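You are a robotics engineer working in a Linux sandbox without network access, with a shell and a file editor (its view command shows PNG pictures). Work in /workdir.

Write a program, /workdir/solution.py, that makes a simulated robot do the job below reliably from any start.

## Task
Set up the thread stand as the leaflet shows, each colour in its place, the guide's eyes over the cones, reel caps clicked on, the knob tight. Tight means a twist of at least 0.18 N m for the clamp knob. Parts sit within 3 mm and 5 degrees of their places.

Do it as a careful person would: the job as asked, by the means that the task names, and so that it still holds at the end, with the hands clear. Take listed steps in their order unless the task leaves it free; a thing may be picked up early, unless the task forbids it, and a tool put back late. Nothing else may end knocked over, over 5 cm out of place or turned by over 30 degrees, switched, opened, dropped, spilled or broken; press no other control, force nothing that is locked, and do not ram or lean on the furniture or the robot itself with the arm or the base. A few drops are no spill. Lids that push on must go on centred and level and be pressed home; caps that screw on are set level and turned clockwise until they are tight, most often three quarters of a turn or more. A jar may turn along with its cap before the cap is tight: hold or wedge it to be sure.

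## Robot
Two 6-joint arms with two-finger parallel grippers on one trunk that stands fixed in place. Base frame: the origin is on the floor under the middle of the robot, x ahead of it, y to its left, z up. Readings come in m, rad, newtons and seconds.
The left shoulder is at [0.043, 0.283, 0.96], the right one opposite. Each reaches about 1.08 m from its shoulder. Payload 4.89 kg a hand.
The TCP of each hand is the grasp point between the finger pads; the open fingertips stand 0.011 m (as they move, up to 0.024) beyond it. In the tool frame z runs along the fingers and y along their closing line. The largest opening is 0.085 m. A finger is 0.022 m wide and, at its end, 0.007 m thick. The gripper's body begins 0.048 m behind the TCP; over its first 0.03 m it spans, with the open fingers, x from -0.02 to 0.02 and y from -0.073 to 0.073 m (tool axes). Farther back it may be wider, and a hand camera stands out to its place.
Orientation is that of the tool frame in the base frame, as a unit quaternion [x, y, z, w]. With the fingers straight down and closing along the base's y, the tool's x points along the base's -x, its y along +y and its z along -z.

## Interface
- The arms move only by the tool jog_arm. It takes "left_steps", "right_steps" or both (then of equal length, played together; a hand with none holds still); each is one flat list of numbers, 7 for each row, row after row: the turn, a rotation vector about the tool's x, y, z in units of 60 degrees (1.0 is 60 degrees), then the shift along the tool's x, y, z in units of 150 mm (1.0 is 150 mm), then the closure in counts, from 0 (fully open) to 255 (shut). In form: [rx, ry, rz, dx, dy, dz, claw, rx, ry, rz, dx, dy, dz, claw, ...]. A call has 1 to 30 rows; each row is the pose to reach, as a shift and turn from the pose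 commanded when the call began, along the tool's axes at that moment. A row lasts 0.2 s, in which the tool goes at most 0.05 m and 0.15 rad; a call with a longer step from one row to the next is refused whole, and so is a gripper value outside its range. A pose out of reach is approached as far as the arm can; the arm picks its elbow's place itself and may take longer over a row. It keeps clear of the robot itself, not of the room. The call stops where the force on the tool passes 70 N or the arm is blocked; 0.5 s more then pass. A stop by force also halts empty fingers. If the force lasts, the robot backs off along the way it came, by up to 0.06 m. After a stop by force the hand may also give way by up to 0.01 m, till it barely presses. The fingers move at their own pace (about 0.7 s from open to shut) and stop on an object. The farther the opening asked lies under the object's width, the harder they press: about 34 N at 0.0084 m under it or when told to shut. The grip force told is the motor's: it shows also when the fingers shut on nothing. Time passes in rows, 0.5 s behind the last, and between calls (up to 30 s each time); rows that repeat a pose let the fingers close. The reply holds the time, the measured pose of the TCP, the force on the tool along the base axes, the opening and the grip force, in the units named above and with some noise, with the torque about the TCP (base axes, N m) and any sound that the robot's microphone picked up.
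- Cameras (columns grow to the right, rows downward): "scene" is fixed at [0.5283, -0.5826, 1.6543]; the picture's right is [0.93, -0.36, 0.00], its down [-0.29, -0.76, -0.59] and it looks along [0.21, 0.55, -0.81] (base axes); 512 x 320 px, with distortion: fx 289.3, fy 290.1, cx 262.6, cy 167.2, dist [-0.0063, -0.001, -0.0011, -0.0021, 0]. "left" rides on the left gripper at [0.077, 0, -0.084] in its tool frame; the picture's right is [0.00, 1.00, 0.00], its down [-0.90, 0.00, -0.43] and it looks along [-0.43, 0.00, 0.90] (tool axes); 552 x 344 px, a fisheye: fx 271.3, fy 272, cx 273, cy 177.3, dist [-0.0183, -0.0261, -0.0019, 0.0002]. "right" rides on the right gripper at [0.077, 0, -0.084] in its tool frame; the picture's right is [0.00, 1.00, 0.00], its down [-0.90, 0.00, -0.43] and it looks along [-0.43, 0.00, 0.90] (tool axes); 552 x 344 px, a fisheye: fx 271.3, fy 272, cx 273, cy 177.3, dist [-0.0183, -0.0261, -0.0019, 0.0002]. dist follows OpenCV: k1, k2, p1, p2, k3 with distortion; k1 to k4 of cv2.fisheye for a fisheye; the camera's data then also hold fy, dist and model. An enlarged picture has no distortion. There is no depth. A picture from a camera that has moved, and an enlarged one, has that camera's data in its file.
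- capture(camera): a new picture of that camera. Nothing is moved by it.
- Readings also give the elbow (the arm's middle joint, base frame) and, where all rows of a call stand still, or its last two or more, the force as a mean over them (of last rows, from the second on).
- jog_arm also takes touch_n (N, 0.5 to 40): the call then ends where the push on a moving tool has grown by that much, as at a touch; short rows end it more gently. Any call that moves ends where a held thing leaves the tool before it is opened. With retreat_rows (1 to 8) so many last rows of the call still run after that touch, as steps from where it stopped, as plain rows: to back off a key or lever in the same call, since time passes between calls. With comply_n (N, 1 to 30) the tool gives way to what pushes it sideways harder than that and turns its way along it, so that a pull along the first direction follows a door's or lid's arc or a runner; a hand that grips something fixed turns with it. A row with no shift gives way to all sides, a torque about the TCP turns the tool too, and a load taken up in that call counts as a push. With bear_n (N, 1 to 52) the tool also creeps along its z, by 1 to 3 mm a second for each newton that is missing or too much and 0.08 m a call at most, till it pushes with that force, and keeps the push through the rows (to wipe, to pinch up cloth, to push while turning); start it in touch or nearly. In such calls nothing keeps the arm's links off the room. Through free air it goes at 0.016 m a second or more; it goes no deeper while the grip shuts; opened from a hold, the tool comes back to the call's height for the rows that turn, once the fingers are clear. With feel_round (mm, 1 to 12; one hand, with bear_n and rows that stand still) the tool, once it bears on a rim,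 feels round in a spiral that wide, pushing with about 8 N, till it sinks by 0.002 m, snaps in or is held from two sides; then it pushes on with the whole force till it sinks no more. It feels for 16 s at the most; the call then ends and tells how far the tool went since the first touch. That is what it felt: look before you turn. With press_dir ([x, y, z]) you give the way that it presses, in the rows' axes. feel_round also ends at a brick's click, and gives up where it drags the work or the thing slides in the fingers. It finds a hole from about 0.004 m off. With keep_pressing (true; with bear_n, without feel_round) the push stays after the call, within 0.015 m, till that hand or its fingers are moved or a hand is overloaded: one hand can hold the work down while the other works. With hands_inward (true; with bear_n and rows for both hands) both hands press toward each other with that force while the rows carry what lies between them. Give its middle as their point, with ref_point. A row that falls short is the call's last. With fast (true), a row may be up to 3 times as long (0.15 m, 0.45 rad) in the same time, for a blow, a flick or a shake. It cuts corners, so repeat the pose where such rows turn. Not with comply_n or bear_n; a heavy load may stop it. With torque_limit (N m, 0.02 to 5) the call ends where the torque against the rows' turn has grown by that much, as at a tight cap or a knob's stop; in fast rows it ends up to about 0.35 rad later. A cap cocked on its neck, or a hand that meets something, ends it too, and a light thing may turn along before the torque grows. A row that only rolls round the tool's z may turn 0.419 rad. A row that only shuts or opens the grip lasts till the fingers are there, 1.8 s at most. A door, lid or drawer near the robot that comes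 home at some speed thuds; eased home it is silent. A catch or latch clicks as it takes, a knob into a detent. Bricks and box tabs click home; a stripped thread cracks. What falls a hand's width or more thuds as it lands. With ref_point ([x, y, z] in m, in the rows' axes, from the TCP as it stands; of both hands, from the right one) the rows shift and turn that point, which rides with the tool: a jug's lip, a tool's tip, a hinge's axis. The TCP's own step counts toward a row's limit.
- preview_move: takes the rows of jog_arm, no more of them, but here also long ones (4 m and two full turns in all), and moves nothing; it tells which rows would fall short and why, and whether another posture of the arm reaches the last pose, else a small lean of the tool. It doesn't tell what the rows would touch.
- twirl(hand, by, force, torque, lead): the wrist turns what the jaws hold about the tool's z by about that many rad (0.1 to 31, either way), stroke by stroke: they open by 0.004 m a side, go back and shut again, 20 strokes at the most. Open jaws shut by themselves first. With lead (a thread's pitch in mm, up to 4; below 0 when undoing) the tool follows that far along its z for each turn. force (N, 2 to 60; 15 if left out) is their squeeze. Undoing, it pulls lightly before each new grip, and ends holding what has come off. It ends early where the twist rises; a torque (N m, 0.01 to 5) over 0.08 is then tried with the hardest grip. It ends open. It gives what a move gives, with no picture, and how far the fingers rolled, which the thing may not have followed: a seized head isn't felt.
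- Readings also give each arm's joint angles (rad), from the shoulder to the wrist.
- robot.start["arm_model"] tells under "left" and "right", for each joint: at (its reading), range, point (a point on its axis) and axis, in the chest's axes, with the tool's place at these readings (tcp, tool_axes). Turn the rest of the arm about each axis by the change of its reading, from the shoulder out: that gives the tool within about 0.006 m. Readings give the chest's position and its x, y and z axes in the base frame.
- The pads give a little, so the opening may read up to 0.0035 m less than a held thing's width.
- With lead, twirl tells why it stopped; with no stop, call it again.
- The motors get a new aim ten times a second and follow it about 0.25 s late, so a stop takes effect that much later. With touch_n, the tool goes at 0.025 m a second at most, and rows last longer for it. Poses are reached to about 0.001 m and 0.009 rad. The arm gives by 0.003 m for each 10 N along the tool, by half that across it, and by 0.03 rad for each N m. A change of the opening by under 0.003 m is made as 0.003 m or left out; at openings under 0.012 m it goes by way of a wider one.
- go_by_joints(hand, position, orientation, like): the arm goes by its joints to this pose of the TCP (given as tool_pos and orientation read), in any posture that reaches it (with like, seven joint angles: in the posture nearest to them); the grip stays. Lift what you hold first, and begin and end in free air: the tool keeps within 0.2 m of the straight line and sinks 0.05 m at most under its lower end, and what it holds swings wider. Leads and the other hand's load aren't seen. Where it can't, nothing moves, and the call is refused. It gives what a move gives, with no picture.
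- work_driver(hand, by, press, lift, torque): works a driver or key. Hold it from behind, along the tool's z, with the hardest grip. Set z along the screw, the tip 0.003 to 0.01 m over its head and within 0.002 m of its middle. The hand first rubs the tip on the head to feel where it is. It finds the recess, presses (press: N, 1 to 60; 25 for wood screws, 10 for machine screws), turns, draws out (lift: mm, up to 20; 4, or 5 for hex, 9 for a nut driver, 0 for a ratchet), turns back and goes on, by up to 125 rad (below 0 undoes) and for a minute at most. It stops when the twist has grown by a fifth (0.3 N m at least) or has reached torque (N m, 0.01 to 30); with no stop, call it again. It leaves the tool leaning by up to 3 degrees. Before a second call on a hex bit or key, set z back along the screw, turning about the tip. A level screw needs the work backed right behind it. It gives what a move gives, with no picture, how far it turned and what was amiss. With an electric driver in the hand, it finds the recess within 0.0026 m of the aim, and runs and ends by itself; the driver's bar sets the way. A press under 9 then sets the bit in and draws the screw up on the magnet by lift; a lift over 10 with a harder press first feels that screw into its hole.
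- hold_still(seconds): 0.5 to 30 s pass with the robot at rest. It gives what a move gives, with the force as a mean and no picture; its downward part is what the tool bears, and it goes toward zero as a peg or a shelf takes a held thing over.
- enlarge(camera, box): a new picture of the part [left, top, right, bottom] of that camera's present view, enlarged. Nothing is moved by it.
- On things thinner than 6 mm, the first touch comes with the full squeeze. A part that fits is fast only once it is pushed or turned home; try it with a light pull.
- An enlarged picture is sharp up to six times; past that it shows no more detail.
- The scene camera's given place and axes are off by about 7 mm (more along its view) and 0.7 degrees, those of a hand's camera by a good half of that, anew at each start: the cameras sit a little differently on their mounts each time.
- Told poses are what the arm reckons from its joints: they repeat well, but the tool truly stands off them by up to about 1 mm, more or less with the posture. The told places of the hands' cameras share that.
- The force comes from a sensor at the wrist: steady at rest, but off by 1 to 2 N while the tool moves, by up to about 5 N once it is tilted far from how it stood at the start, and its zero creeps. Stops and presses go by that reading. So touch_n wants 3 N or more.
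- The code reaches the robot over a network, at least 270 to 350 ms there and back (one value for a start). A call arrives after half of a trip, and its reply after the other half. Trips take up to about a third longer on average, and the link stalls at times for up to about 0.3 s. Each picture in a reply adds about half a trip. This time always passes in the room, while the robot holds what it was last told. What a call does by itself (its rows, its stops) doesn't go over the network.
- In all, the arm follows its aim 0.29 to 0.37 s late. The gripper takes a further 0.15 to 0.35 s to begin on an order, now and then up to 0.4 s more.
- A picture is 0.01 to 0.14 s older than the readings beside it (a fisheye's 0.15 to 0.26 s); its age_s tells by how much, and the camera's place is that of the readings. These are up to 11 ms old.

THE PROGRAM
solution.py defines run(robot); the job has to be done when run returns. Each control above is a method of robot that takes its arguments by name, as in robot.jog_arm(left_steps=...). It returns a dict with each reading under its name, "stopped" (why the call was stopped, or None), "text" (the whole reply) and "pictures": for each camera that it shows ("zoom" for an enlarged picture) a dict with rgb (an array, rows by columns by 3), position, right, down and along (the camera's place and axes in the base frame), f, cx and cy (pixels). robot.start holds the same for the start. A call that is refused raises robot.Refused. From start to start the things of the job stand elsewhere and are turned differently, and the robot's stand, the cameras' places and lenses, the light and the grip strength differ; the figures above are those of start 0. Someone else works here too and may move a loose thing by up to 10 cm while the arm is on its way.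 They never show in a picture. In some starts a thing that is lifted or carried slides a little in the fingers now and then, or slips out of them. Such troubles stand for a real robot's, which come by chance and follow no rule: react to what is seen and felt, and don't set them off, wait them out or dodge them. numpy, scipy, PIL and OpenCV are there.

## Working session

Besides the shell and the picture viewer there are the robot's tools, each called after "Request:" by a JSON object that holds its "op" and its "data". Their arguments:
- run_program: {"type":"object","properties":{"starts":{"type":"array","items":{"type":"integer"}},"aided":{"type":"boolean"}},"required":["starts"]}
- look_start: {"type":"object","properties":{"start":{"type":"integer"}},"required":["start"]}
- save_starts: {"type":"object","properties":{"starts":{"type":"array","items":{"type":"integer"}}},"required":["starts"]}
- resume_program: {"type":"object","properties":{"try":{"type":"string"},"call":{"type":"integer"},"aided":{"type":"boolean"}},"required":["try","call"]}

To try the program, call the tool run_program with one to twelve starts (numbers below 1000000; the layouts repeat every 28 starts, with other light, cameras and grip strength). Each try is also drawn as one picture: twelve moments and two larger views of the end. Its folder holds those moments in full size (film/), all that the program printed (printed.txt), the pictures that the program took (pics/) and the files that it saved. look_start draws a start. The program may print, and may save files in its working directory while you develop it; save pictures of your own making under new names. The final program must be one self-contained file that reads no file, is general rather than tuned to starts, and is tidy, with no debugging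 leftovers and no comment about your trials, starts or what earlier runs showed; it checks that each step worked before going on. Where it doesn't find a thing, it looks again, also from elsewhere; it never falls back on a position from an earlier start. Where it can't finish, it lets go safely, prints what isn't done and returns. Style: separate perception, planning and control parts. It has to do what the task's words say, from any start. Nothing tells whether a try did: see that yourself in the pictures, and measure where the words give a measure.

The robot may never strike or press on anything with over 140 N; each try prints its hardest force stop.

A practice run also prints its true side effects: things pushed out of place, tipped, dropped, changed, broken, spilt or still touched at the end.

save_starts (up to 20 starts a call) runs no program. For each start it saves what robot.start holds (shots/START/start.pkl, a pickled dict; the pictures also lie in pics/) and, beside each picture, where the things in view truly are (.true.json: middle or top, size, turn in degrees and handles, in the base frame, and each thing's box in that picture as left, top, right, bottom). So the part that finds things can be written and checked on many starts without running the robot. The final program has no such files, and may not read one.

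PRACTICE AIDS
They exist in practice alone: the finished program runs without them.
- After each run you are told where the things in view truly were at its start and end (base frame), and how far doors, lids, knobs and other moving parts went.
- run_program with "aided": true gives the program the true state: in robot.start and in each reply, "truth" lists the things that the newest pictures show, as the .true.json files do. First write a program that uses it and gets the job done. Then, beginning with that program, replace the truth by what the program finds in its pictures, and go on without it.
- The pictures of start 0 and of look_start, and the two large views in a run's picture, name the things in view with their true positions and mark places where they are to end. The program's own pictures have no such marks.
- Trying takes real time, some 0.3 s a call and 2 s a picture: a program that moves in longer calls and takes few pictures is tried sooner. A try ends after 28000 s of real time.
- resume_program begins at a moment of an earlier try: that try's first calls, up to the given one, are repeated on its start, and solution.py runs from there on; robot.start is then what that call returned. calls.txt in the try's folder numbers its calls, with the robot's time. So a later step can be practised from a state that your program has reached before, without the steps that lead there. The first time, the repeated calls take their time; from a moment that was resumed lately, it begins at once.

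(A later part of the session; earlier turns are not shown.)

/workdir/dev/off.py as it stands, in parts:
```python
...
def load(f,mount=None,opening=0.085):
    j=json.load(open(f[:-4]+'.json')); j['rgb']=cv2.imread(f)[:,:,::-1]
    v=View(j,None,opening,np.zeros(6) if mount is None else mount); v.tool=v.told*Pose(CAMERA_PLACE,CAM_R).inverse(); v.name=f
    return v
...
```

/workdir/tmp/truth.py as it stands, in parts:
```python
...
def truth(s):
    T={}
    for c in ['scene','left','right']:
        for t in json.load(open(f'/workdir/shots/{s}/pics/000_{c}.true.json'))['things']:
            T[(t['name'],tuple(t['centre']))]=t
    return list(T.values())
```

```bash
cd /workdir && cat dev/b_perception.py && cat dev/off.py && cat tmp/ik.py && cat tmp/lib0.py && cat tmp/t1.py && cat solution.py
```

```text
# ======================================================================================
# Perception
# ======================================================================================

FISHEYE_SIZE = np.array([552, 344])
TABLE_HEIGHT = 0.74  # nominal; measured when the cameras are calibrated


class View:
    """An enlarged (pinhole) picture from a hand's camera."""

    def __init__(self, picture, tool, opening, mount):
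        axes = np.column_stack([picture[key] for key in ("right", "down", "along")])
        u, _, vt = np.linalg.svd(axes)
        self.told = Pose(picture["position"], u @ vt)
        self.tool, self.opening, self.mount = tool, opening, mount
        self.f, self.centre = picture["f"], np.array([picture["cx"], picture["cy"]])
        self.rgb = np.asarray(picture["rgb"], np.float32) / 255
        self.size = np.array(self.rgb.shape[1::-1])
        self._slopes, self._colours, self._hand_mask = {}, None, (None, None)

    @property
    def camera(self):
        """Where the camera truly is: the told pose, corrected by the error of its mount."""
        return self.told * Pose(self.mount[:3], turn(self.mount[3:]))

    def project(self, points, camera=None):
        local = (camera or self.camera).local(points)
        return self.f * local[..., :2] / np.maximum(local[..., 2:], 1e-3) + self.centre

    def pixel_size(self, point):
        return max(self.camera.local(point)[2], 0.03) / self.f

    def sample(self, image, pixels):
        """Values of an image at pixels (rows by columns by 2); zero outside of it."""
        pixels = np.clip(pixels, -9, 9999).astype(np.float32)
        return cv2.remap(image, pixels[..., 0], pixels[..., 1], cv2.INTER_LINEAR)

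    def slopes(self, blur):
        """Colour gradients along the columns and along the rows."""
        if blur not in self._slopes:
            lab = cv2.cvtColor(self.rgb, cv2.COLOR_RGB2Lab) * np.float32([1, 1.5, 1.5])
            lab = cv2.GaussianBlur(lab, (0, 0), blur)
            self._slopes[blur] = [cv2.Sobel(lab, -1, *order, scale=blur / 8) for order in ((1, 0), (0, 1))]
        return self._slopes[blur]

    def edge_strength(self, pixels, normals, blur):
        """Colour change across an edge; pixels is points by trials by 2, normals points by 2."""
        across = sum(self.sample(slope, pixels) * normals[:, i, None, None].astype(np.float32)
                     for i, slope in enumerate(self.slopes(blur)))
        return np.linalg.norm(across, axis=-1)

    def open_to_view(self):
        """1 where the robot's own hand is not in the way."""
        key = self.mount.tobytes()
        if self._hand_mask[0] != key:
            margin = 0.0015 if self.mount.any() else 0.007
            mask = np.ones(self.rgb.shape[:2], np.uint8)
            for brick in finger_bricks(self.opening) + [PALM]:
                corners = brick.corners() + margin * np.sign(brick.corners() - brick.centre)
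                pixels = np.clip(self.project(self.tool.apply(corners)), -5000, 5000)
                cv2.fillConvexPoly(mask, cv2.convexHull(pixels.astype(np.int32)), 0)
            self._hand_mask = (key, mask.astype(np.float32))
        return self._hand_mask[1]

    def sees(self, points, things):
        """Which points are in the picture and hidden neither by the hand nor by the things."""
        camera = self.camera
        pixels = self.project(points, camera)
        seen = ((pixels > 4) & (pixels < self.size - 5)).all(axis=1)
        seen &= self.sample(self.open_to_view(), pixels[None])[0] > 0.99
        if seen.any():
            reach = np.r_[np.arange(0.0015, 0.03, 0.0015), np.arange(0.03, 0.26, 0.004)]
            rays = points[seen, None] + reach[:, None] * unit(camera.p - points[seen])[:, None]
            free = np.ones(len(rays), bool)
            for thing in things:
                radius = np.linalg.norm(BOUNDS[thing.kind].half)
                if np.linalg.norm(rays[::3, ::6] - thing.middle, axis=-1).min() < radius + 0.04:
                    free &= thing.distance(rays, within=0.0).min(axis=1) > -0.0004
            seen[seen] = free
        return seen


class EdgeSet:
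    """The visible edge points of one thing in one view."""

    def __init__(self, view, thing, others):
        points, directions = thing.edges(view.camera.p)
        seen = view.sees(thing.pose.apply(points), [thing] + [t for t in others if t is not thing])
        self.view, self.points, self.directions = view, points[seen], directions[seen]
        self.targets = self.normals = self.found = None

    def __len__(self):
        return len(self.points)

    def projected(self, pose):
        camera = self.view.camera
        pixels = self.view.project(pose.apply(self.points), camera)
        along = unit(self.view.project(pose.apply(self.points + 1e-4 * self.directions), camera) - pixels)
        return pixels, np.c_[along[:, 1], -along[:, 0]]

    def match(self, pose, reach):
        """Finds the edge nearest to each point, within `reach` pixels across it."""
        pixels, normals = self.projected(pose)
        step = 0.5
        across = np.arange(-reach - step, reach + 1.5 * step, step)
        trials = pixels[:, None] + across[:, None] * normals[:, None]
        along = np.c_[-normals[:, 1], normals[:, 0]][:, None]
        strength = np.mean([self.view.edge_strength(trials + s * along, normals, 1.0)
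                            for s in (-1.5, 0, 1.5)], axis=0)
        middle, before, after = strength[:, 1:-1], strength[:, :-2], strength[:, 2:]
        merit = np.where((middle >= before) & (middle > after), np.sqrt(middle), 0)
        best = (merit * np.exp(-0.5 * (across[1:-1] / (0.7 * reach)) ** 2)).argmax(axis=1)
        rows = np.arange(len(best))
        a, b, c = before[rows, best], middle[rows, best], after[rows, best]
        offset = across[best + 1] + step * np.clip(0.5 * (a - c) / np.minimum(a - 2 * b + c, -1e-6), -1, 1)
        self.targets, self.normals = pixels + offset[:, None] * normals, normals
        self.found = np.where(merit[rows, best] > 0, np.clip((b - 0.7) / 1.5, 0, 1), 0)

    def misfit(self, pose):
        return ((self.view.project(pose.apply(self.points)) - self.targets) * self.normals).sum(axis=1)


def least_squares(misfit, weights, start, spread, scale):
    """Robust Gauss-Newton with a prior of the given spread round zero; gives x and its covariance."""
    x = start.copy()
    free = np.flatnonzero(spread)
    prior = np.diag(spread[free] ** -2.0)
    residual = misfit(x)
    slopes = np.column_stack([(misfit(x + 1e-5 * np.eye(len(x))[i]) - residual) / 1e-5 for i in free])
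    for _ in range(6):
        weighted = slopes * (weights / (1 + (residual / scale) ** 2) ** 2)[:, None]
        normal = weighted.T @ slopes + prior
        step = -np.linalg.solve(normal, weighted.T @ residual + prior @ x[free])
        x[free] += step
        residual = residual + slopes @ step
    covariance = np.zeros((len(x), len(x)))
    covariance[np.ix_(free, free)] = np.linalg.inv(normal)
    return x, covariance


@dataclass
class Fit:
    """A fitted pose, the share of its edges that the pictures bear out, and its uncertainty."""
    pose: Pose
    support: float = 0.0
    count: int = 0
    doubt: np.ndarray = field(default_factory=lambda: np.full(6, np.inf))


def coarse_search(edge_sets, pose, reach, yaws=(0.0,)):
    """The level shift (within `reach`) and turn that put the most edge points on edges."""
    pixel = min(e.view.pixel_size(pose.p) for e in edge_sets)
    step = max(1.5 * pixel, reach / 16)
    axis = np.arange(-np.ceil(reach / step), np.ceil(reach / step) + 1) * step
    shifts = np.array([(x, y, 0) for x in axis for y in axis])
    best = (-1.0, pose)
    for yaw in yaws:
        turned = Pose(pose.p, yaw_turn(yaw) @ pose.R)
        score = np.zeros(len(shifts))
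        for edges in edge_sets:
            view, some = edges.view, slice(None, None, 1 + len(edges) // 130)
            blur = float(np.clip(np.round(0.6 * step / view.pixel_size(pose.p)), 1, 4))
            trials = view.project(turned.apply(edges.points[some])[:, None] + shifts)
            strength = view.edge_strength(trials, edges.projected(turned)[1][some], blur)
            score += (strength / (strength + 2.5)).mean(axis=0) * len(edges)
        score *= 1 - 0.04 * (np.linalg.norm(shifts, axis=1) / reach) ** 2
        if score.max() > best[0]:
            best = (score.max(), turned.shifted(shifts[score.argmax()]))
    return best[1]


def fit_pose(thing, views, others, spread, reach=0.0, yaws=(0.0,)):
    """Fits a thing's edges to the views. `spread` is the prior for its shift and turn (0: fixed)."""
    def edges_at(pose):
        trial = Thing(thing.kind, pose)
        sets = [EdgeSet(view, trial, [t for t in others if t is not thing]) for view in views]
        return [edges for edges in sets if len(edges) >= 6]

    start, spread = thing.pose, np.array(spread, float)
    edge_sets = edges_at(start)
    if reach and edge_sets:
        start = coarse_search(edge_sets, start, reach, yaws)
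        edge_sets = edges_at(start)
    if not edge_sets:
        return Fit(start)
    change = np.zeros(6)

    def misfit(x):
        return np.concatenate([edges.misfit(start.nudged(x)) for edges in edge_sets])

    for pixels in (7, 4, 3, 2.5):
        for edges in edge_sets:
            edges.match(start.nudged(change), pixels)
        found = np.concatenate([edges.found for edges in edge_sets])
        change, covariance = least_squares(misfit, found, change, spread, 0.6 * pixels)
    support = (found * (np.abs(misfit(change)) < 1.5)).mean()
    return Fit(start.nudged(change), support, len(found), np.sqrt(np.diag(covariance)))


def calibrate(base, views, mounts):
    """Fits the base's pose and the errors of the cameras' mounts together; gives the support."""
    start, x = base.pose, np.zeros(6 + 6 * len(mounts))
    x[6:] = np.concatenate(mounts)
    spread = np.r_[0.02, 0.02, 0.01, 0, 0, 0.1, np.tile([0.006] * 3 + [0.008] * 3, len(mounts))]

    def adopt(values):
        for i, mount in enumerate(mounts):
            mount[:] = values[6 + 6 * i:12 + 6 * i]
        base.pose = start.nudged(values[:6])

    def misfit(values):
        adopt(values)
        return np.concatenate([edges.misfit(base.pose) for edges in edge_sets])

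    edge_sets = []
    for view in views:  # at first each view finds the base by itself, as the mounts are not known
        adopt(x)
        fit = fit_pose(base, [view], [], [0.01, 0.01, 0.01, 0.01, 0.01, 0.03], 0.022, np.arange(-2, 3) * 1.5 * DEG)
        edges = EdgeSet(view, Thing("base", fit.pose), [])
        if fit.support > 0.4 and len(edges) > 30:
            edges.match(fit.pose, 2.5)
            edge_sets.append(edges)
    if len(edge_sets) < 3:
        return 0.0
    for scale in (30, 10, 3):
        x, _ = least_squares(misfit, np.concatenate([e.found for e in edge_sets]), x, spread, scale)
    adopt(x)
    edge_sets = [edges for edges in (EdgeSet(view, base, []) for view in views) if len(edges) > 30]
    for pixels in (4, 3, 2):
        for edges in edge_sets:
            edges.match(base.pose, pixels)
        found = np.concatenate([edges.found for edges in edge_sets])
        x, _ = least_squares(misfit, found, x, spread, 0.6 * pixels)
        adopt(x)
    return (found * (np.abs(misfit(x)) < 1.5)).mean()
"""offline helpers"""
import sys,glob,json,re,time,pickle
sys.path.insert(0,'/workdir/tmp')
from truth import truth
for f in sorted(glob.glob('/workdir/dev/[a-e]_*.py')): exec(compile(open(f).read(),f,'exec'))
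np.set_printoptions(precision=4,suppress=True,linewidth=170)
CAM_R=np.array([[0,1,0],[-0.9029,0,-0.4299],[-0.4299,0,0.9029]]).T
def load(f,mount=None,opening=0.085):
    j=json.load(open(f[:-4]+'.json')); j['rgb']=cv2.imread(f)[:,:,::-1]
    v=View(j,None,opening,np.zeros(6) if mount is None else mount); v.tool=v.told*Pose(CAMERA_PLACE,CAM_R).inverse(); v.name=f
    return v
NAMES={'thread stand base':'base','cone holder':'holder','red overlock cone':'red cone','yellow overlock cone':'yellow cone','blue overlock cone':'blue cone','green cotton reel':'green reel','purple cotton reel':'purple reel','pin cushion':'cushion','guide mast':'mast','thread guide':'guide','reel cap':'cap','clamp knob':'knob'}
def true_things(s):
    out=[]
    for t in truth(s%28):
        if t['name'] not in NAMES: continue
        k=NAMES[t['name']]; P=Pose([*t['centre'][:2],t['foot_top_z'][0]],yaw_turn(t['yaw']*DEG))
        if k=='guide': P=P*Pose([0,0.0235,0])
        out.append(Thing(k,P))
        if k=='mast': out.append(Thing('block',P.raised(-0.006)))
    return out
def draw(view,things,others=None,scale=2,crop=None):
    im=(view.rgb[:,:,::-1]*255).astype(np.uint8).copy()
    im[view.open_to_view()<0.5,0]=90
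    im=cv2.resize(im,None,fx=scale,fy=scale,interpolation=cv2.INTER_CUBIC)
    for t in things:
        e=EdgeSet(view,t,others if others is not None else things)
        if not len(e): continue
        e.match(t.pose,2.5); ok=(e.found>0.5)&(np.abs(e.misfit(t.pose))<1.5)
        for u,o in zip(e.projected(t.pose)[0],ok):
            cv2.circle(im,tuple(np.round(((u+0.5)*scale-0.5)*8).astype(int)),int(5*scale),(0,255,0) if o else (0,0,255),-1,cv2.LINE_AA,3)
    return im
def sheet(ims,cols,f='/workdir/tmp/g.png'):
    ims=list(ims)
    while len(ims)%cols: ims.append(ims[0]*0)
    cv2.imwrite(f,np.vstack([np.hstack(ims[i:i+cols]) for i in range(0,len(ims),cols)]))
def survey_views(d):
    F=sorted(glob.glob(d+'/pics/*zoom.png')); m={h:np.zeros(6) for h in HANDS}
    return [load(f,m['right' if i in(1,3) else 'left']) for i,f in enumerate(F)],m
import numpy as np
from scipy.spatial.transform import Rotation as Rot
SIDE={'left':1,'right':-1}
def ik(hand,p,R):
    s=SIDE[hand]; z=R[:,2]; W=np.asarray(p)-0.242*z-np.array([0.06,0.42*s,0.96])
    d=np.hypot(W[0],W[1]); az=np.arctan2(W[1],W[0])+s*np.arcsin(0.134/d)
    u=np.array([np.cos(az),np.sin(az),0]); n=np.array([-u[1],u[0],0])
    a=np.cross(z,n); a/=np.linalg.norm(a)
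    E=W-0.1*a; r=E@u; h=E[2]; L=np.hypot(r,h)
    c=(L*L-0.425**2-0.392**2)/(2*0.425*0.392); q4=np.arccos(np.clip(c,-1,1))
    q2=np.arctan2(r,h)-np.arctan2(0.392*np.sin(q4),0.425+0.392*np.cos(q4))
    q5=q2+q4+np.arctan2(a[2],a@u); q6=np.pi/2+s*np.arcsin(z@n)
    x=R[:,0]; q7=s*np.arctan2(x@np.cross(z,a),-x@a)
    return np.array([-s*az,q2,0,q4,q5,q6,q7]),0.817-L
if __name__=='__main__':
    def down(yaw=0,pitch=0):
        return (Rot.from_euler('z',yaw,degrees=True)*Rot.from_euler('y',-pitch,degrees=True)*Rot.from_quat([0,1,0,0])).as_matrix()
    np.set_printoptions(precision=3,suppress=True)
    print(ik('left',[0.5111,0.23,1.0719],down()),'[0.12, -0.035, 0.0, 1.787, 1.752, 1.571, 0.12]')
    print(ik('right',[0.8576,-0.0474,0.8607],down(-25,29.5)),'[0.384, 0.965, 0.0, 1.047, 2.386, 1.939, 0.749]')
    print(ik('right',[0.8995,-0.0794,1.1012],down(0,40)),'[0.286, 0.74, 0.0, 0.955, 2.363, 1.756, 0.223]')
import numpy as np, cv2, time, pickle
from scipy.spatial.transform import Rotation as Rot
def down(yaw=0,pitch=0):
    return Rot.from_euler('z',yaw,degrees=True)*Rot.from_euler('y',-pitch,degrees=True)*Rot.from_quat([0,1,0,0])
class X:
    def __init__(s,robot): s.r=robot; s.st=dict(robot.start)
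    def move(s,h,p,R,claw=0,**k):
        st=s.st
        p0=np.array(st[h+'_tool_pos']);R0=Rot.from_quat(st[h+'_orientation'])
        d=R0.inv().apply(np.array(p)-p0); rv=(R0.inv()*R).as_rotvec()
        n=int(max(1,np.ceil(np.linalg.norm(d)/0.04),np.ceil(np.linalg.norm(rv)/0.13)))
        rows=[]
        for i in range(1,n+1): rows+=list(rv*i/n/np.radians(60))+list(d*i/n/0.15)+[claw]
        r=s.r.jog_arm(**{h+'_steps':[float(x) for x in rows]},**k)
        print('move',p,r['stopped'],r[h+'_tool_pos'],r[h+'_joint angles'])
        st.update(r); return r
    def zoom(s,c,box):
        r=s.r.enlarge(camera=c,box=[int(b) for b in box]); return r['pictures']['zoom']
    def look(s,h,target,dist,elev,yaw=0,half=0.045,claw=0):
        R=down(yaw,90-elev-25.5)
        along=R.apply([-0.43,0,0.903]); cam=np.array(target)-along*dist
        p=cam-R.apply([0.077,0,-0.084])
        p0=np.array(s.st[h+'_tool_pos'])
        s.move(h,[p0[0],p0[1],max(p0[2],1.0)],Rot.from_quat(s.st[h+'_orientation']))
        s.move(h,[p[0],p[1],max(p[2],1.0)],R)
        s.move(h,p,R)
        s.r.hold_still(seconds=0.5)
        w=271*half/dist
        return s.zoom(h,[273-w,177-w,273+w,177+w])
exec(open('/workdir/dev/off.py').read())
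for d in sorted(glob.glob('runs/01[01]_start*')):
    s=int(d.split('start')[1]); vs,m=survey_views(d); T=true_things(s); b=[t for t in T if t.kind=='base'][0]; p0=b.pose
    t=time.time(); sup=calibrate(b,vs,list(m.values()))
    print(s,'%.2f'%sup,np.round(1000*(b.pose.p-p0.p),1),'%.1f'%((b.pose.yaw-p0.yaw)/DEG),np.round(m['left']*1000,1),np.round(m['right']*1000,1),'%.1fs'%(time.time()-t))
    pickle.dump((m,b.pose.p,b.pose.R),open(f'tmp/cal{s}.pkl','wb'))
sheet([draw(v,T,scale=1.5) for v in (vs[2],vs[3],vs[5],vs[6])],2)
import numpy as np, cv2, time, pickle
from scipy.spatial.transform import Rotation as Rot
def down(yaw=0,pitch=0):
    return Rot.from_euler('z',yaw,degrees=True)*Rot.from_euler('y',-pitch,degrees=True)*Rot.from_quat([0,1,0,0])
class X:
    def __init__(s,robot): s.r=robot; s.st=dict(robot.start)
    def move(s,h,p,R,claw=0,**k):
        st=s.st
        p0=np.array(st[h+'_tool_pos']);R0=Rot.from_quat(st[h+'_orientation'])
        d=R0.inv().apply(np.array(p)-p0); rv=(R0.inv()*R).as_rotvec()
        n=int(max(1,np.ceil(np.linalg.norm(d)/0.04),np.ceil(np.linalg.norm(rv)/0.13)))
        rows=[]
        for i in range(1,n+1): rows+=list(rv*i/n/np.radians(60))+list(d*i/n/0.15)+[claw]
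        r=s.r.jog_arm(**{h+'_steps':[float(x) for x in rows]},**k)
        print('move',p,r['stopped'],r[h+'_tool_pos'],r[h+'_joint angles'])
        st.update(r); return r
    def zoom(s,c,box):
        r=s.r.enlarge(camera=c,box=[int(b) for b in box]); return r['pictures']['zoom']
    def look(s,h,target,dist,elev,yaw=0,half=0.045,claw=0):
        R=down(yaw,90-elev-25.5)
        along=R.apply([-0.43,0,0.903]); cam=np.array(target)-along*dist
        p=cam-R.apply([0.077,0,-0.084])
        p0=np.array(s.st[h+'_tool_pos'])
        s.move(h,[p0[0],p0[1],max(p0[2],1.0)],Rot.from_quat(s.st[h+'_orientation']))
        s.move(h,[p[0],p[1],max(p[2],1.0)],R)
        s.move(h,p,R)
        s.r.hold_still(seconds=0.5)
        w=271*half/dist
        return s.zoom(h,[273-w,177-w,273+w,177+w])
def run(robot):
    x=X(robot); aim={h:(np.array(robot.start[h+'_tool_pos']),Rot.from_quat(robot.start[h+'_orientation'])) for h in('left','right')}
    def go(**T):
        D={h:(aim[h][1].inv().apply(np.array(p)-aim[h][0]),(aim[h][1].inv()*R).as_rotvec()) for h,(p,R) in T.items()}
        n=int(max(max(1,np.ceil(np.linalg.norm(d)/0.048),np.ceil(np.linalg.norm(rv)/0.145)) for d,rv in D.values()))
        k={h+'_steps':[float(v) for i in list(range(1,n+1))+[n] for v in list(rv*i/n/np.radians(60))+list(d*i/n/0.15)+[0]] for h,(d,rv) in D.items()}
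        r=robot.jog_arm(**k)
        for h,(p,R) in T.items():
            aim[h]=(np.array(p),R)
    R=down(0,14)
    def sp(y): return (np.array([0.56,y,1.25])-R.apply([0.077,0,-0.084]),R)
    for yl,yr in((0.42,-0.14),(0.14,-0.42)):
        go(left=sp(yl),right=sp(yr))
        for h in('left','right'): x.zoom(h,[103,0,443,340])
    B=np.array([t for t in robot.start['truth'] if t['name']=='thread stand base'][0]['centre'])
    go(right=(np.array([0.45,-0.5,1.1]),down()))
    h='left'
    for yaw,pitch in((-60,15),(-140,-25),(-60,15),(20,15),(100,-25)):
        R=down(yaw,pitch); along=R.apply([-0.43,0,0.903]); dn=R.apply([-0.903,0,-0.43])
        cam=B-along*0.36+dn*0.06; go(left=(cam-R.apply([0.077,0,-0.084]),R))
        if len(aim)==2: aim['x']=0; continue
        x.zoom(h,[143,0,403,260])
```

View /workdir/start0/pics/000_scene.png

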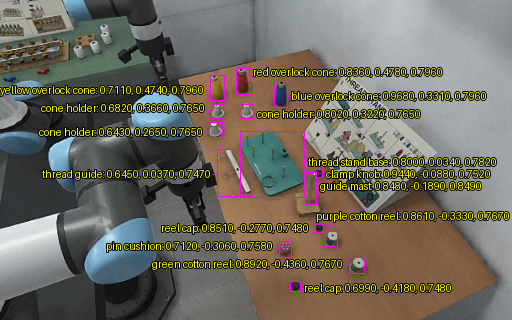

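```bash
cd /workdir && cat tmp/truth.py tmp/grid.py && ls shots/0 shots/0/pics runs/011_start4 runs/011_start4/pics && python -c "
import sys; sys.path.insert(0,'tmp')
from truth import truth
for t in truth(0): print(t)
" && python -c "
import pickle
d=pickle.load(open('shots/0/start.pkl','rb')); print(d.keys()); print(d['arm_model']); print(d['text'])"
```

```text
import json,numpy as np
def truth(s):
    T={}
    for c in ['scene','left','right']:
        for t in json.load(open(f'/workdir/shots/{s}/pics/000_{c}.true.json'))['things']:
            T[(t['name'],tuple(t['centre']))]=t
    return list(T.values())
import sys,cv2,numpy as np
# usage: grid.py out cols rot scale files...
out,cols,rot,sc=sys.argv[1],int(sys.argv[2]),int(sys.argv[3]),float(sys.argv[4])
ims=[]
for f in sys.argv[5:]:
    im=cv2.imread(f)
    if rot: im=im[::-1,::-1].copy()
    if sc!=1: im=cv2.resize(im,None,fx=sc,fy=sc,interpolation=cv2.INTER_CUBIC if sc>1 else cv2.INTER_AREA)
    cv2.putText(im,f.split('/')[-1][:-4],(3,14),0,0.45,(0,255,255),1)
    ims.append(im)
H=max(i.shape[0] for i in ims);W=max(i.shape[1] for i in ims)
ims=[np.pad(i,((0,H-i.shape[0]),(0,W-i.shape[1]),(0,0))) for i in ims]
while len(ims)%cols: ims.append(ims[0]*0)
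cv2.imwrite(out,np.vstack([np.hstack(ims[i:i+cols]) for i in range(0,len(ims),cols)]))
runs/011_start4:
calls.txt
film
film.png
pics
printed.txt
solution.py

runs/011_start4/pics:
000_left.json
000_left.png
000_right.json
000_right.png
000_scene.json
000_scene.png
002_zoom.json
002_zoom.png
003_zoom.json
003_zoom.png
006_zoom.json
006_zoom.png
007_zoom.json
007_zoom.png
012_zoom.json
012_zoom.png
015_zoom.json
015_zoom.png
017_zoom.json
017_zoom.png
020_zoom.json
020_zoom.png

shots/0:
pics
start.pkl

shots/0/pics:
000_left.json
000_left.png
000_left.true.json
000_right.json
000_right.png
000_right.true.json
000_scene.json
000_scene.png
000_scene.true.json
{'name': 'thread stand base', 'centre': [0.8, 0.034, 0.782], 'size': [0.28, 0.156, 0.084], 'yaw': -86.0, 'tilt': 0, 'foot_top_z': [0.74, 0.824], 'box': [338, 212, 463, 287]}
{'name': 'cone holder', 'centre': [0.802, 0.322, 0.765], 'size': [0.056, 0.056, 0.05], 'yaw': -60.0, 'tilt': 0, 'foot_top_z': [0.74, 0.79], 'box': [477, 225, 500, 254]}
{'name': 'cone holder', 'centre': [0.643, 0.265, 0.765], 'size': [0.056, 0.056, 0.05], 'yaw': -168.0, 'tilt': 0, 'foot_top_z': [0.74, 0.79], 'box': [486, 171, 508, 197]}
{'name': 'cone holder', 'centre': [0.682, 0.366, 0.765], 'size': [0.056, 0.056, 0.05], 'yaw': -71.0, 'tilt': 0, 'foot_top_z': [0.74, 0.79], 'box': [503, 185, 523, 210]}
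{'name': 'red overlock cone', 'centre': [0.836, 0.478, 0.796], 'size': [0.058, 0.058, 0.112], 'yaw': 150.0, 'tilt': 0, 'foot_top_z': [0.74, 0.852], 'box': [500, 225, 535, 274]}
{'name': 'yellow overlock cone', 'centre': [0.711, 0.474, 0.796], 'size': [0.058, 0.058, 0.112], 'yaw': -37.0, 'tilt': 0, 'foot_top_z': [0.74, 0.852], 'box': [517, 192, 548, 234]}
{'name': 'blue overlock cone', 'centre': [0.968, 0.331, 0.796], 'size': [0.058, 0.058, 0.112], 'yaw': 147.0, 'tilt': 0, 'foot_top_z': [0.74, 0.852], 'box': [457, 269, 480, 291]}
{'name': 'green cotton reel', 'centre': [0.892, -0.436, 0.767], 'size': [0.03, 0.03, 0.055], 'yaw': 107.0, 'tilt': 0, 'foot_top_z': [0.74, 0.795], 'box': [177, 274, 200, 303]}
{'name': 'purple cotton reel', 'centre': [0.861, -0.333, 0.767], 'size': [0.03, 0.03, 0.055], 'yaw': 36.0, 'tilt': 0, 'foot_top_z': [0.74, 0.795], 'box': [222, 268, 241, 297]}
{'name': 'pin cushion', 'centre': [0.712, -0.306, 0.758], 'size': [0.04, 0.04, 0.037], 'yaw': -17.0, 'tilt': 0, 'foot_top_z': [0.74, 0.777], 'box': [229, 209, 253, 236]}
{'name': 'guide mast', 'centre': [0.848, -0.189, 0.849], 'size': [0.016, 0.01, 0.205], 'yaw': -104.0, 'tilt': 0, 'foot_top_z': [0.746, 0.951], 'box': [294, 277, 317, 352]}
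{'name': 'thread guide', 'centre': [0.645, 0.037, 0.747], 'size': [0.21, 0.065, 0.014], 'yaw': -86.0, 'tilt': 0, 'foot_top_z': [0.74, 0.754], 'box': [370, 167, 461, 206]}
{'name': 'reel cap', 'centre': [0.699, -0.418, 0.748], 'size': [0.028, 0.028, 0.016], 'yaw': 113.0, 'tilt': 0, 'foot_top_z': [0.74, 0.756], 'box': [176, 205, 189, 219]}
{'name': 'reel cap', 'centre': [0.851, -0.277, 0.748], 'size': [0.028, 0.028, 0.016], 'yaw': 162.0, 'tilt': 0, 'foot_top_z': [0.74, 0.756], 'box': [253, 267, 266, 278]}
{'name': 'clamp knob', 'centre': [0.944, -0.088, 0.752], 'size': [0.028, 0.028, 0.025], 'yaw': -18.0, 'tilt': 0, 'foot_top_z': [0.74, 0.765], 'box': [334, 292, 347, 306]}
dict_keys(['stopped', 'text', 't', 'left_tool_pos', 'left_orientation', 'left_contact_force', 'left_moment', 'left_opening', 'left_finger_force', 'left_joint angles', 'left_elbow', 'right_tool_pos', 'right_orientation', 'right_contact_force', 'right_moment', 'right_opening', 'right_finger_force', 'right_joint angles', 'right_elbow', 'chest position', 'chest axes', 'pictures', 'arm_model'])
{'left': {'at': [0.1206, -0.03526, 0.0, 1.78774, 1.75266, 1.56992, 0.11973], 'range': [[-2.96706, 2.96706], [-1.65806, 1.95477], [0.0, 0.0], [0.03491, 2.86234], [-1.15192, 4.76475], [-2.96706, 2.96706], [-3.05433, 3.05433]], 'point': [[0.06, 0.42, 0.0], [0.0434, 0.283, 0.0], [0.0434, 0.283, 0.0], [0.0443, 0.4149, 0.4247], [0.427, 0.3685, 0.354], [0.4117, 0.2424, 0.354], [0.511, 0.2303, 0.254]], 'axis': [[0.0, 0.0, -1.0], [0.1203, 0.9927, 0.0], [0.0, 0.0, 0.0], [0.1203, 0.9927, 0.0], [-0.1203, -0.9927, 0.0], [0.9927, -0.1203, 0.0003], [-0.0002, 0.0009, 1.0]], 'slides': [False, False, False, False, False, False, False], 'tcp': [0.511, 0.2301, 0.1119], 'tool_axes': [[-1.0, 0.0009, -0.0002], [0.0009, 1.0, -0.0009], [0.0002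, -0.0009, -1.0]]}, 'right': {'at': [0.09407, -0.06231, 0.0, 1.81043, 1.74865, 1.57027, 0.0939], 'range': [[-2.96706, 2.96706], [-1.65806, 1.95477], [0.0, 0.0], [0.03491, 2.86234], [-1.15192, 4.76475], [-2.96706, 2.96706], [-3.05433, 3.05433]], 'point': [[0.06, -0.42, 0.0], [0.047, -0.2826, 0.0], [0.047, -0.2826, 0.0], [0.033, -0.4155, 0.4242], [0.4172, -0.3793, 0.355], [0.4052, -0.2528, 0.355], [0.5048, -0.2434, 0.255]], 'axis': [[0.0, 0.0, 1.0], [-0.0939, 0.9956, 0.0], [0.0, 0.0, 0.0], [-0.0939, 0.9956, 0.0], [0.0939, -0.9956, 0.0], [-0.9956, -0.0939, -0.0004], [0.0003, 0.0005, -1.0]], 'slides': [False, False, False, False, False, False, False], 'tcp': [0.5049, -0.2433, 0.113], 'tool_axes': [[-1.0, -0.0002, -0.0003], [-0.0002, 1.0, 0.0005], [0.0003, 0.0005, -1.0]]}}
t: 0.0
left_tool_pos: [0.5111, 0.23, 1.0719]
left_orientation: [0.001, 1.0, 0.0, 0.0]
left_contact_force: [0.0, 0.0, 0.0]
left_moment: [0.0, 0.0, 0.0]
left_opening: 0.0851
left_finger_force: 0.1
left_joint angles: [0.12, -0.035, 0.0, 1.787, 1.752, 1.571, 0.12]
left_elbow: [0.044, 0.415, 1.3851]
right_tool_pos: [0.5048, -0.2434, 1.0729]
right_orientation: [0.0, 1.0, 0.0, 0.0]
right_contact_force: [0.0, 0.0, 0.0]
right_moment: [0.0, 0.0, 0.0]
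right_opening: 0.0851
right_finger_force: 0.0
right_joint angles: [0.094, -0.063, 0.0, 1.81, 1.749, 1.571, 0.094]
right_elbow: [0.033, -0.4159, 1.3842]
chest position: [0.0, -0.0001, 0.96]
chest axes: [[1.0, 0.0, 0.0], [0.0, 1.0, 0.0], [0.0, 0.0, 1.0]]
```

```bash
cd /workdir && python tmp/grid.py tmp/g.png 3 1 1 runs/011_start4/pics/00[2367]_zoom.png runs/011_start4/pics/012_zoom.png runs/011_start4/pics/017_zoom.png && python tmp/grid.py tmp/g2.png 4 1 0.8 runs/006_start0/pics/*zoom.png
```

```text
(no output)
```

View /workdir/tmp/g.png

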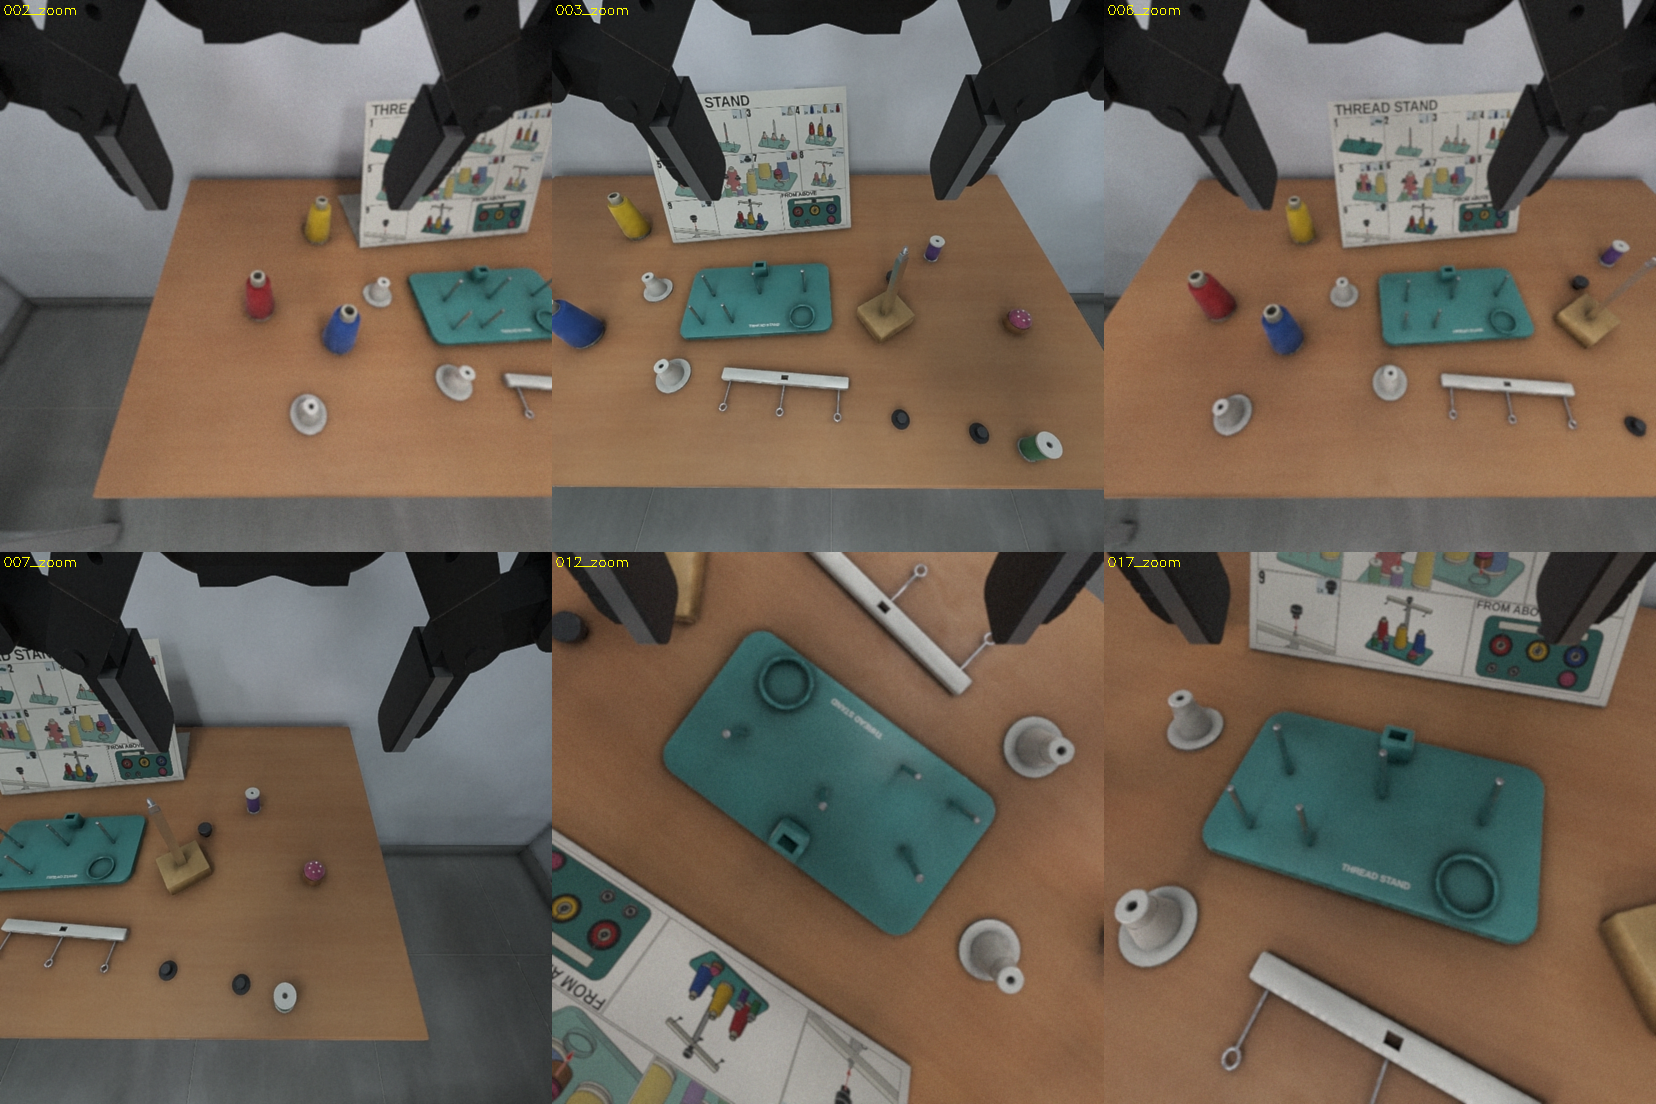

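View /workdir/tmp/g2.png

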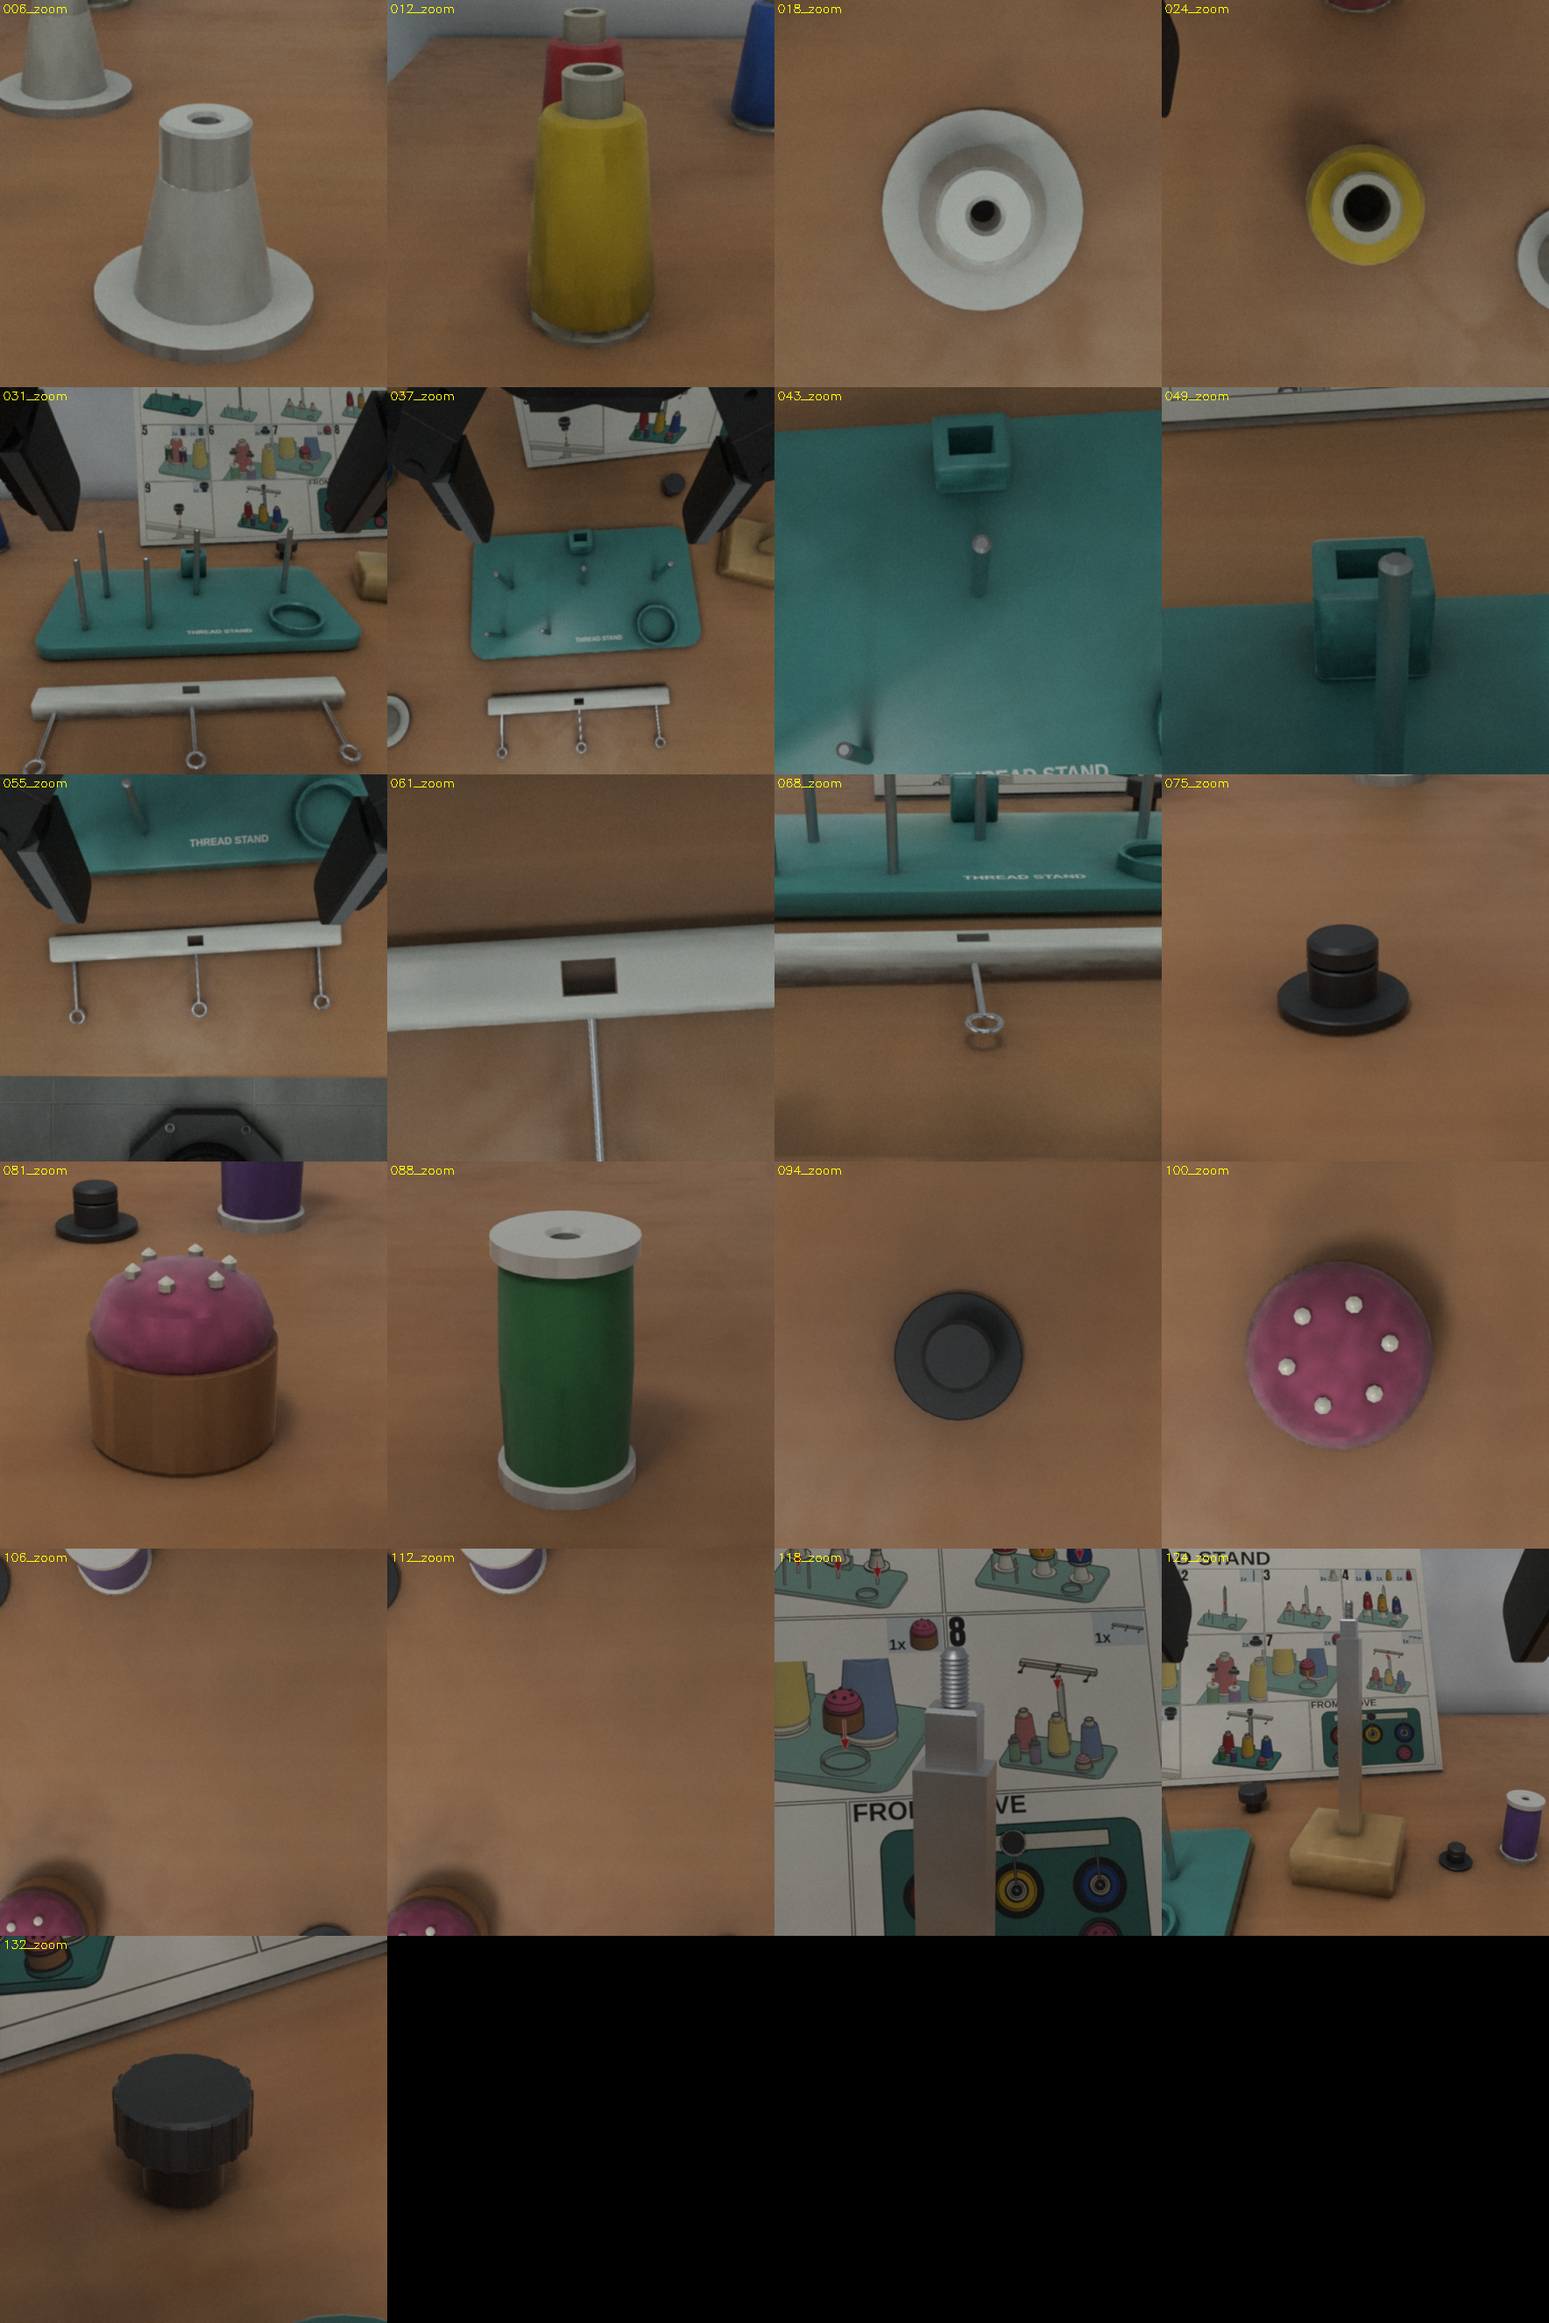

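```bash
cd /workdir && ls runs/005_start0/pics/*zoom.png && python tmp/grid.py tmp/g.png 3 1 1 $(ls runs/005_start0/pics/*zoom.png | head -6); cat runs/011_start4/printed.txt | head -30; cat runs/011_start4/calls.txt | head
```

```text
runs/005_start0/pics/003_zoom.png
runs/005_start0/pics/004_zoom.png
runs/005_start0/pics/005_zoom.png
runs/005_start0/pics/006_zoom.png
runs/005_start0/pics/008_zoom.png
runs/005_start0/pics/009_zoom.png
runs/005_start0/pics/010_zoom.png
1 2.6 s jog_arm
2 2.9 s enlarge
3 3.4 s enlarge
4 6.2 s jog_arm
5 6.5 s enlarge
6 7.0 s enlarge
7 9.3 s jog_arm
8 12.1 s jog_arm
9 15.5 s jog_arm
10 15.8 s enlarge
```

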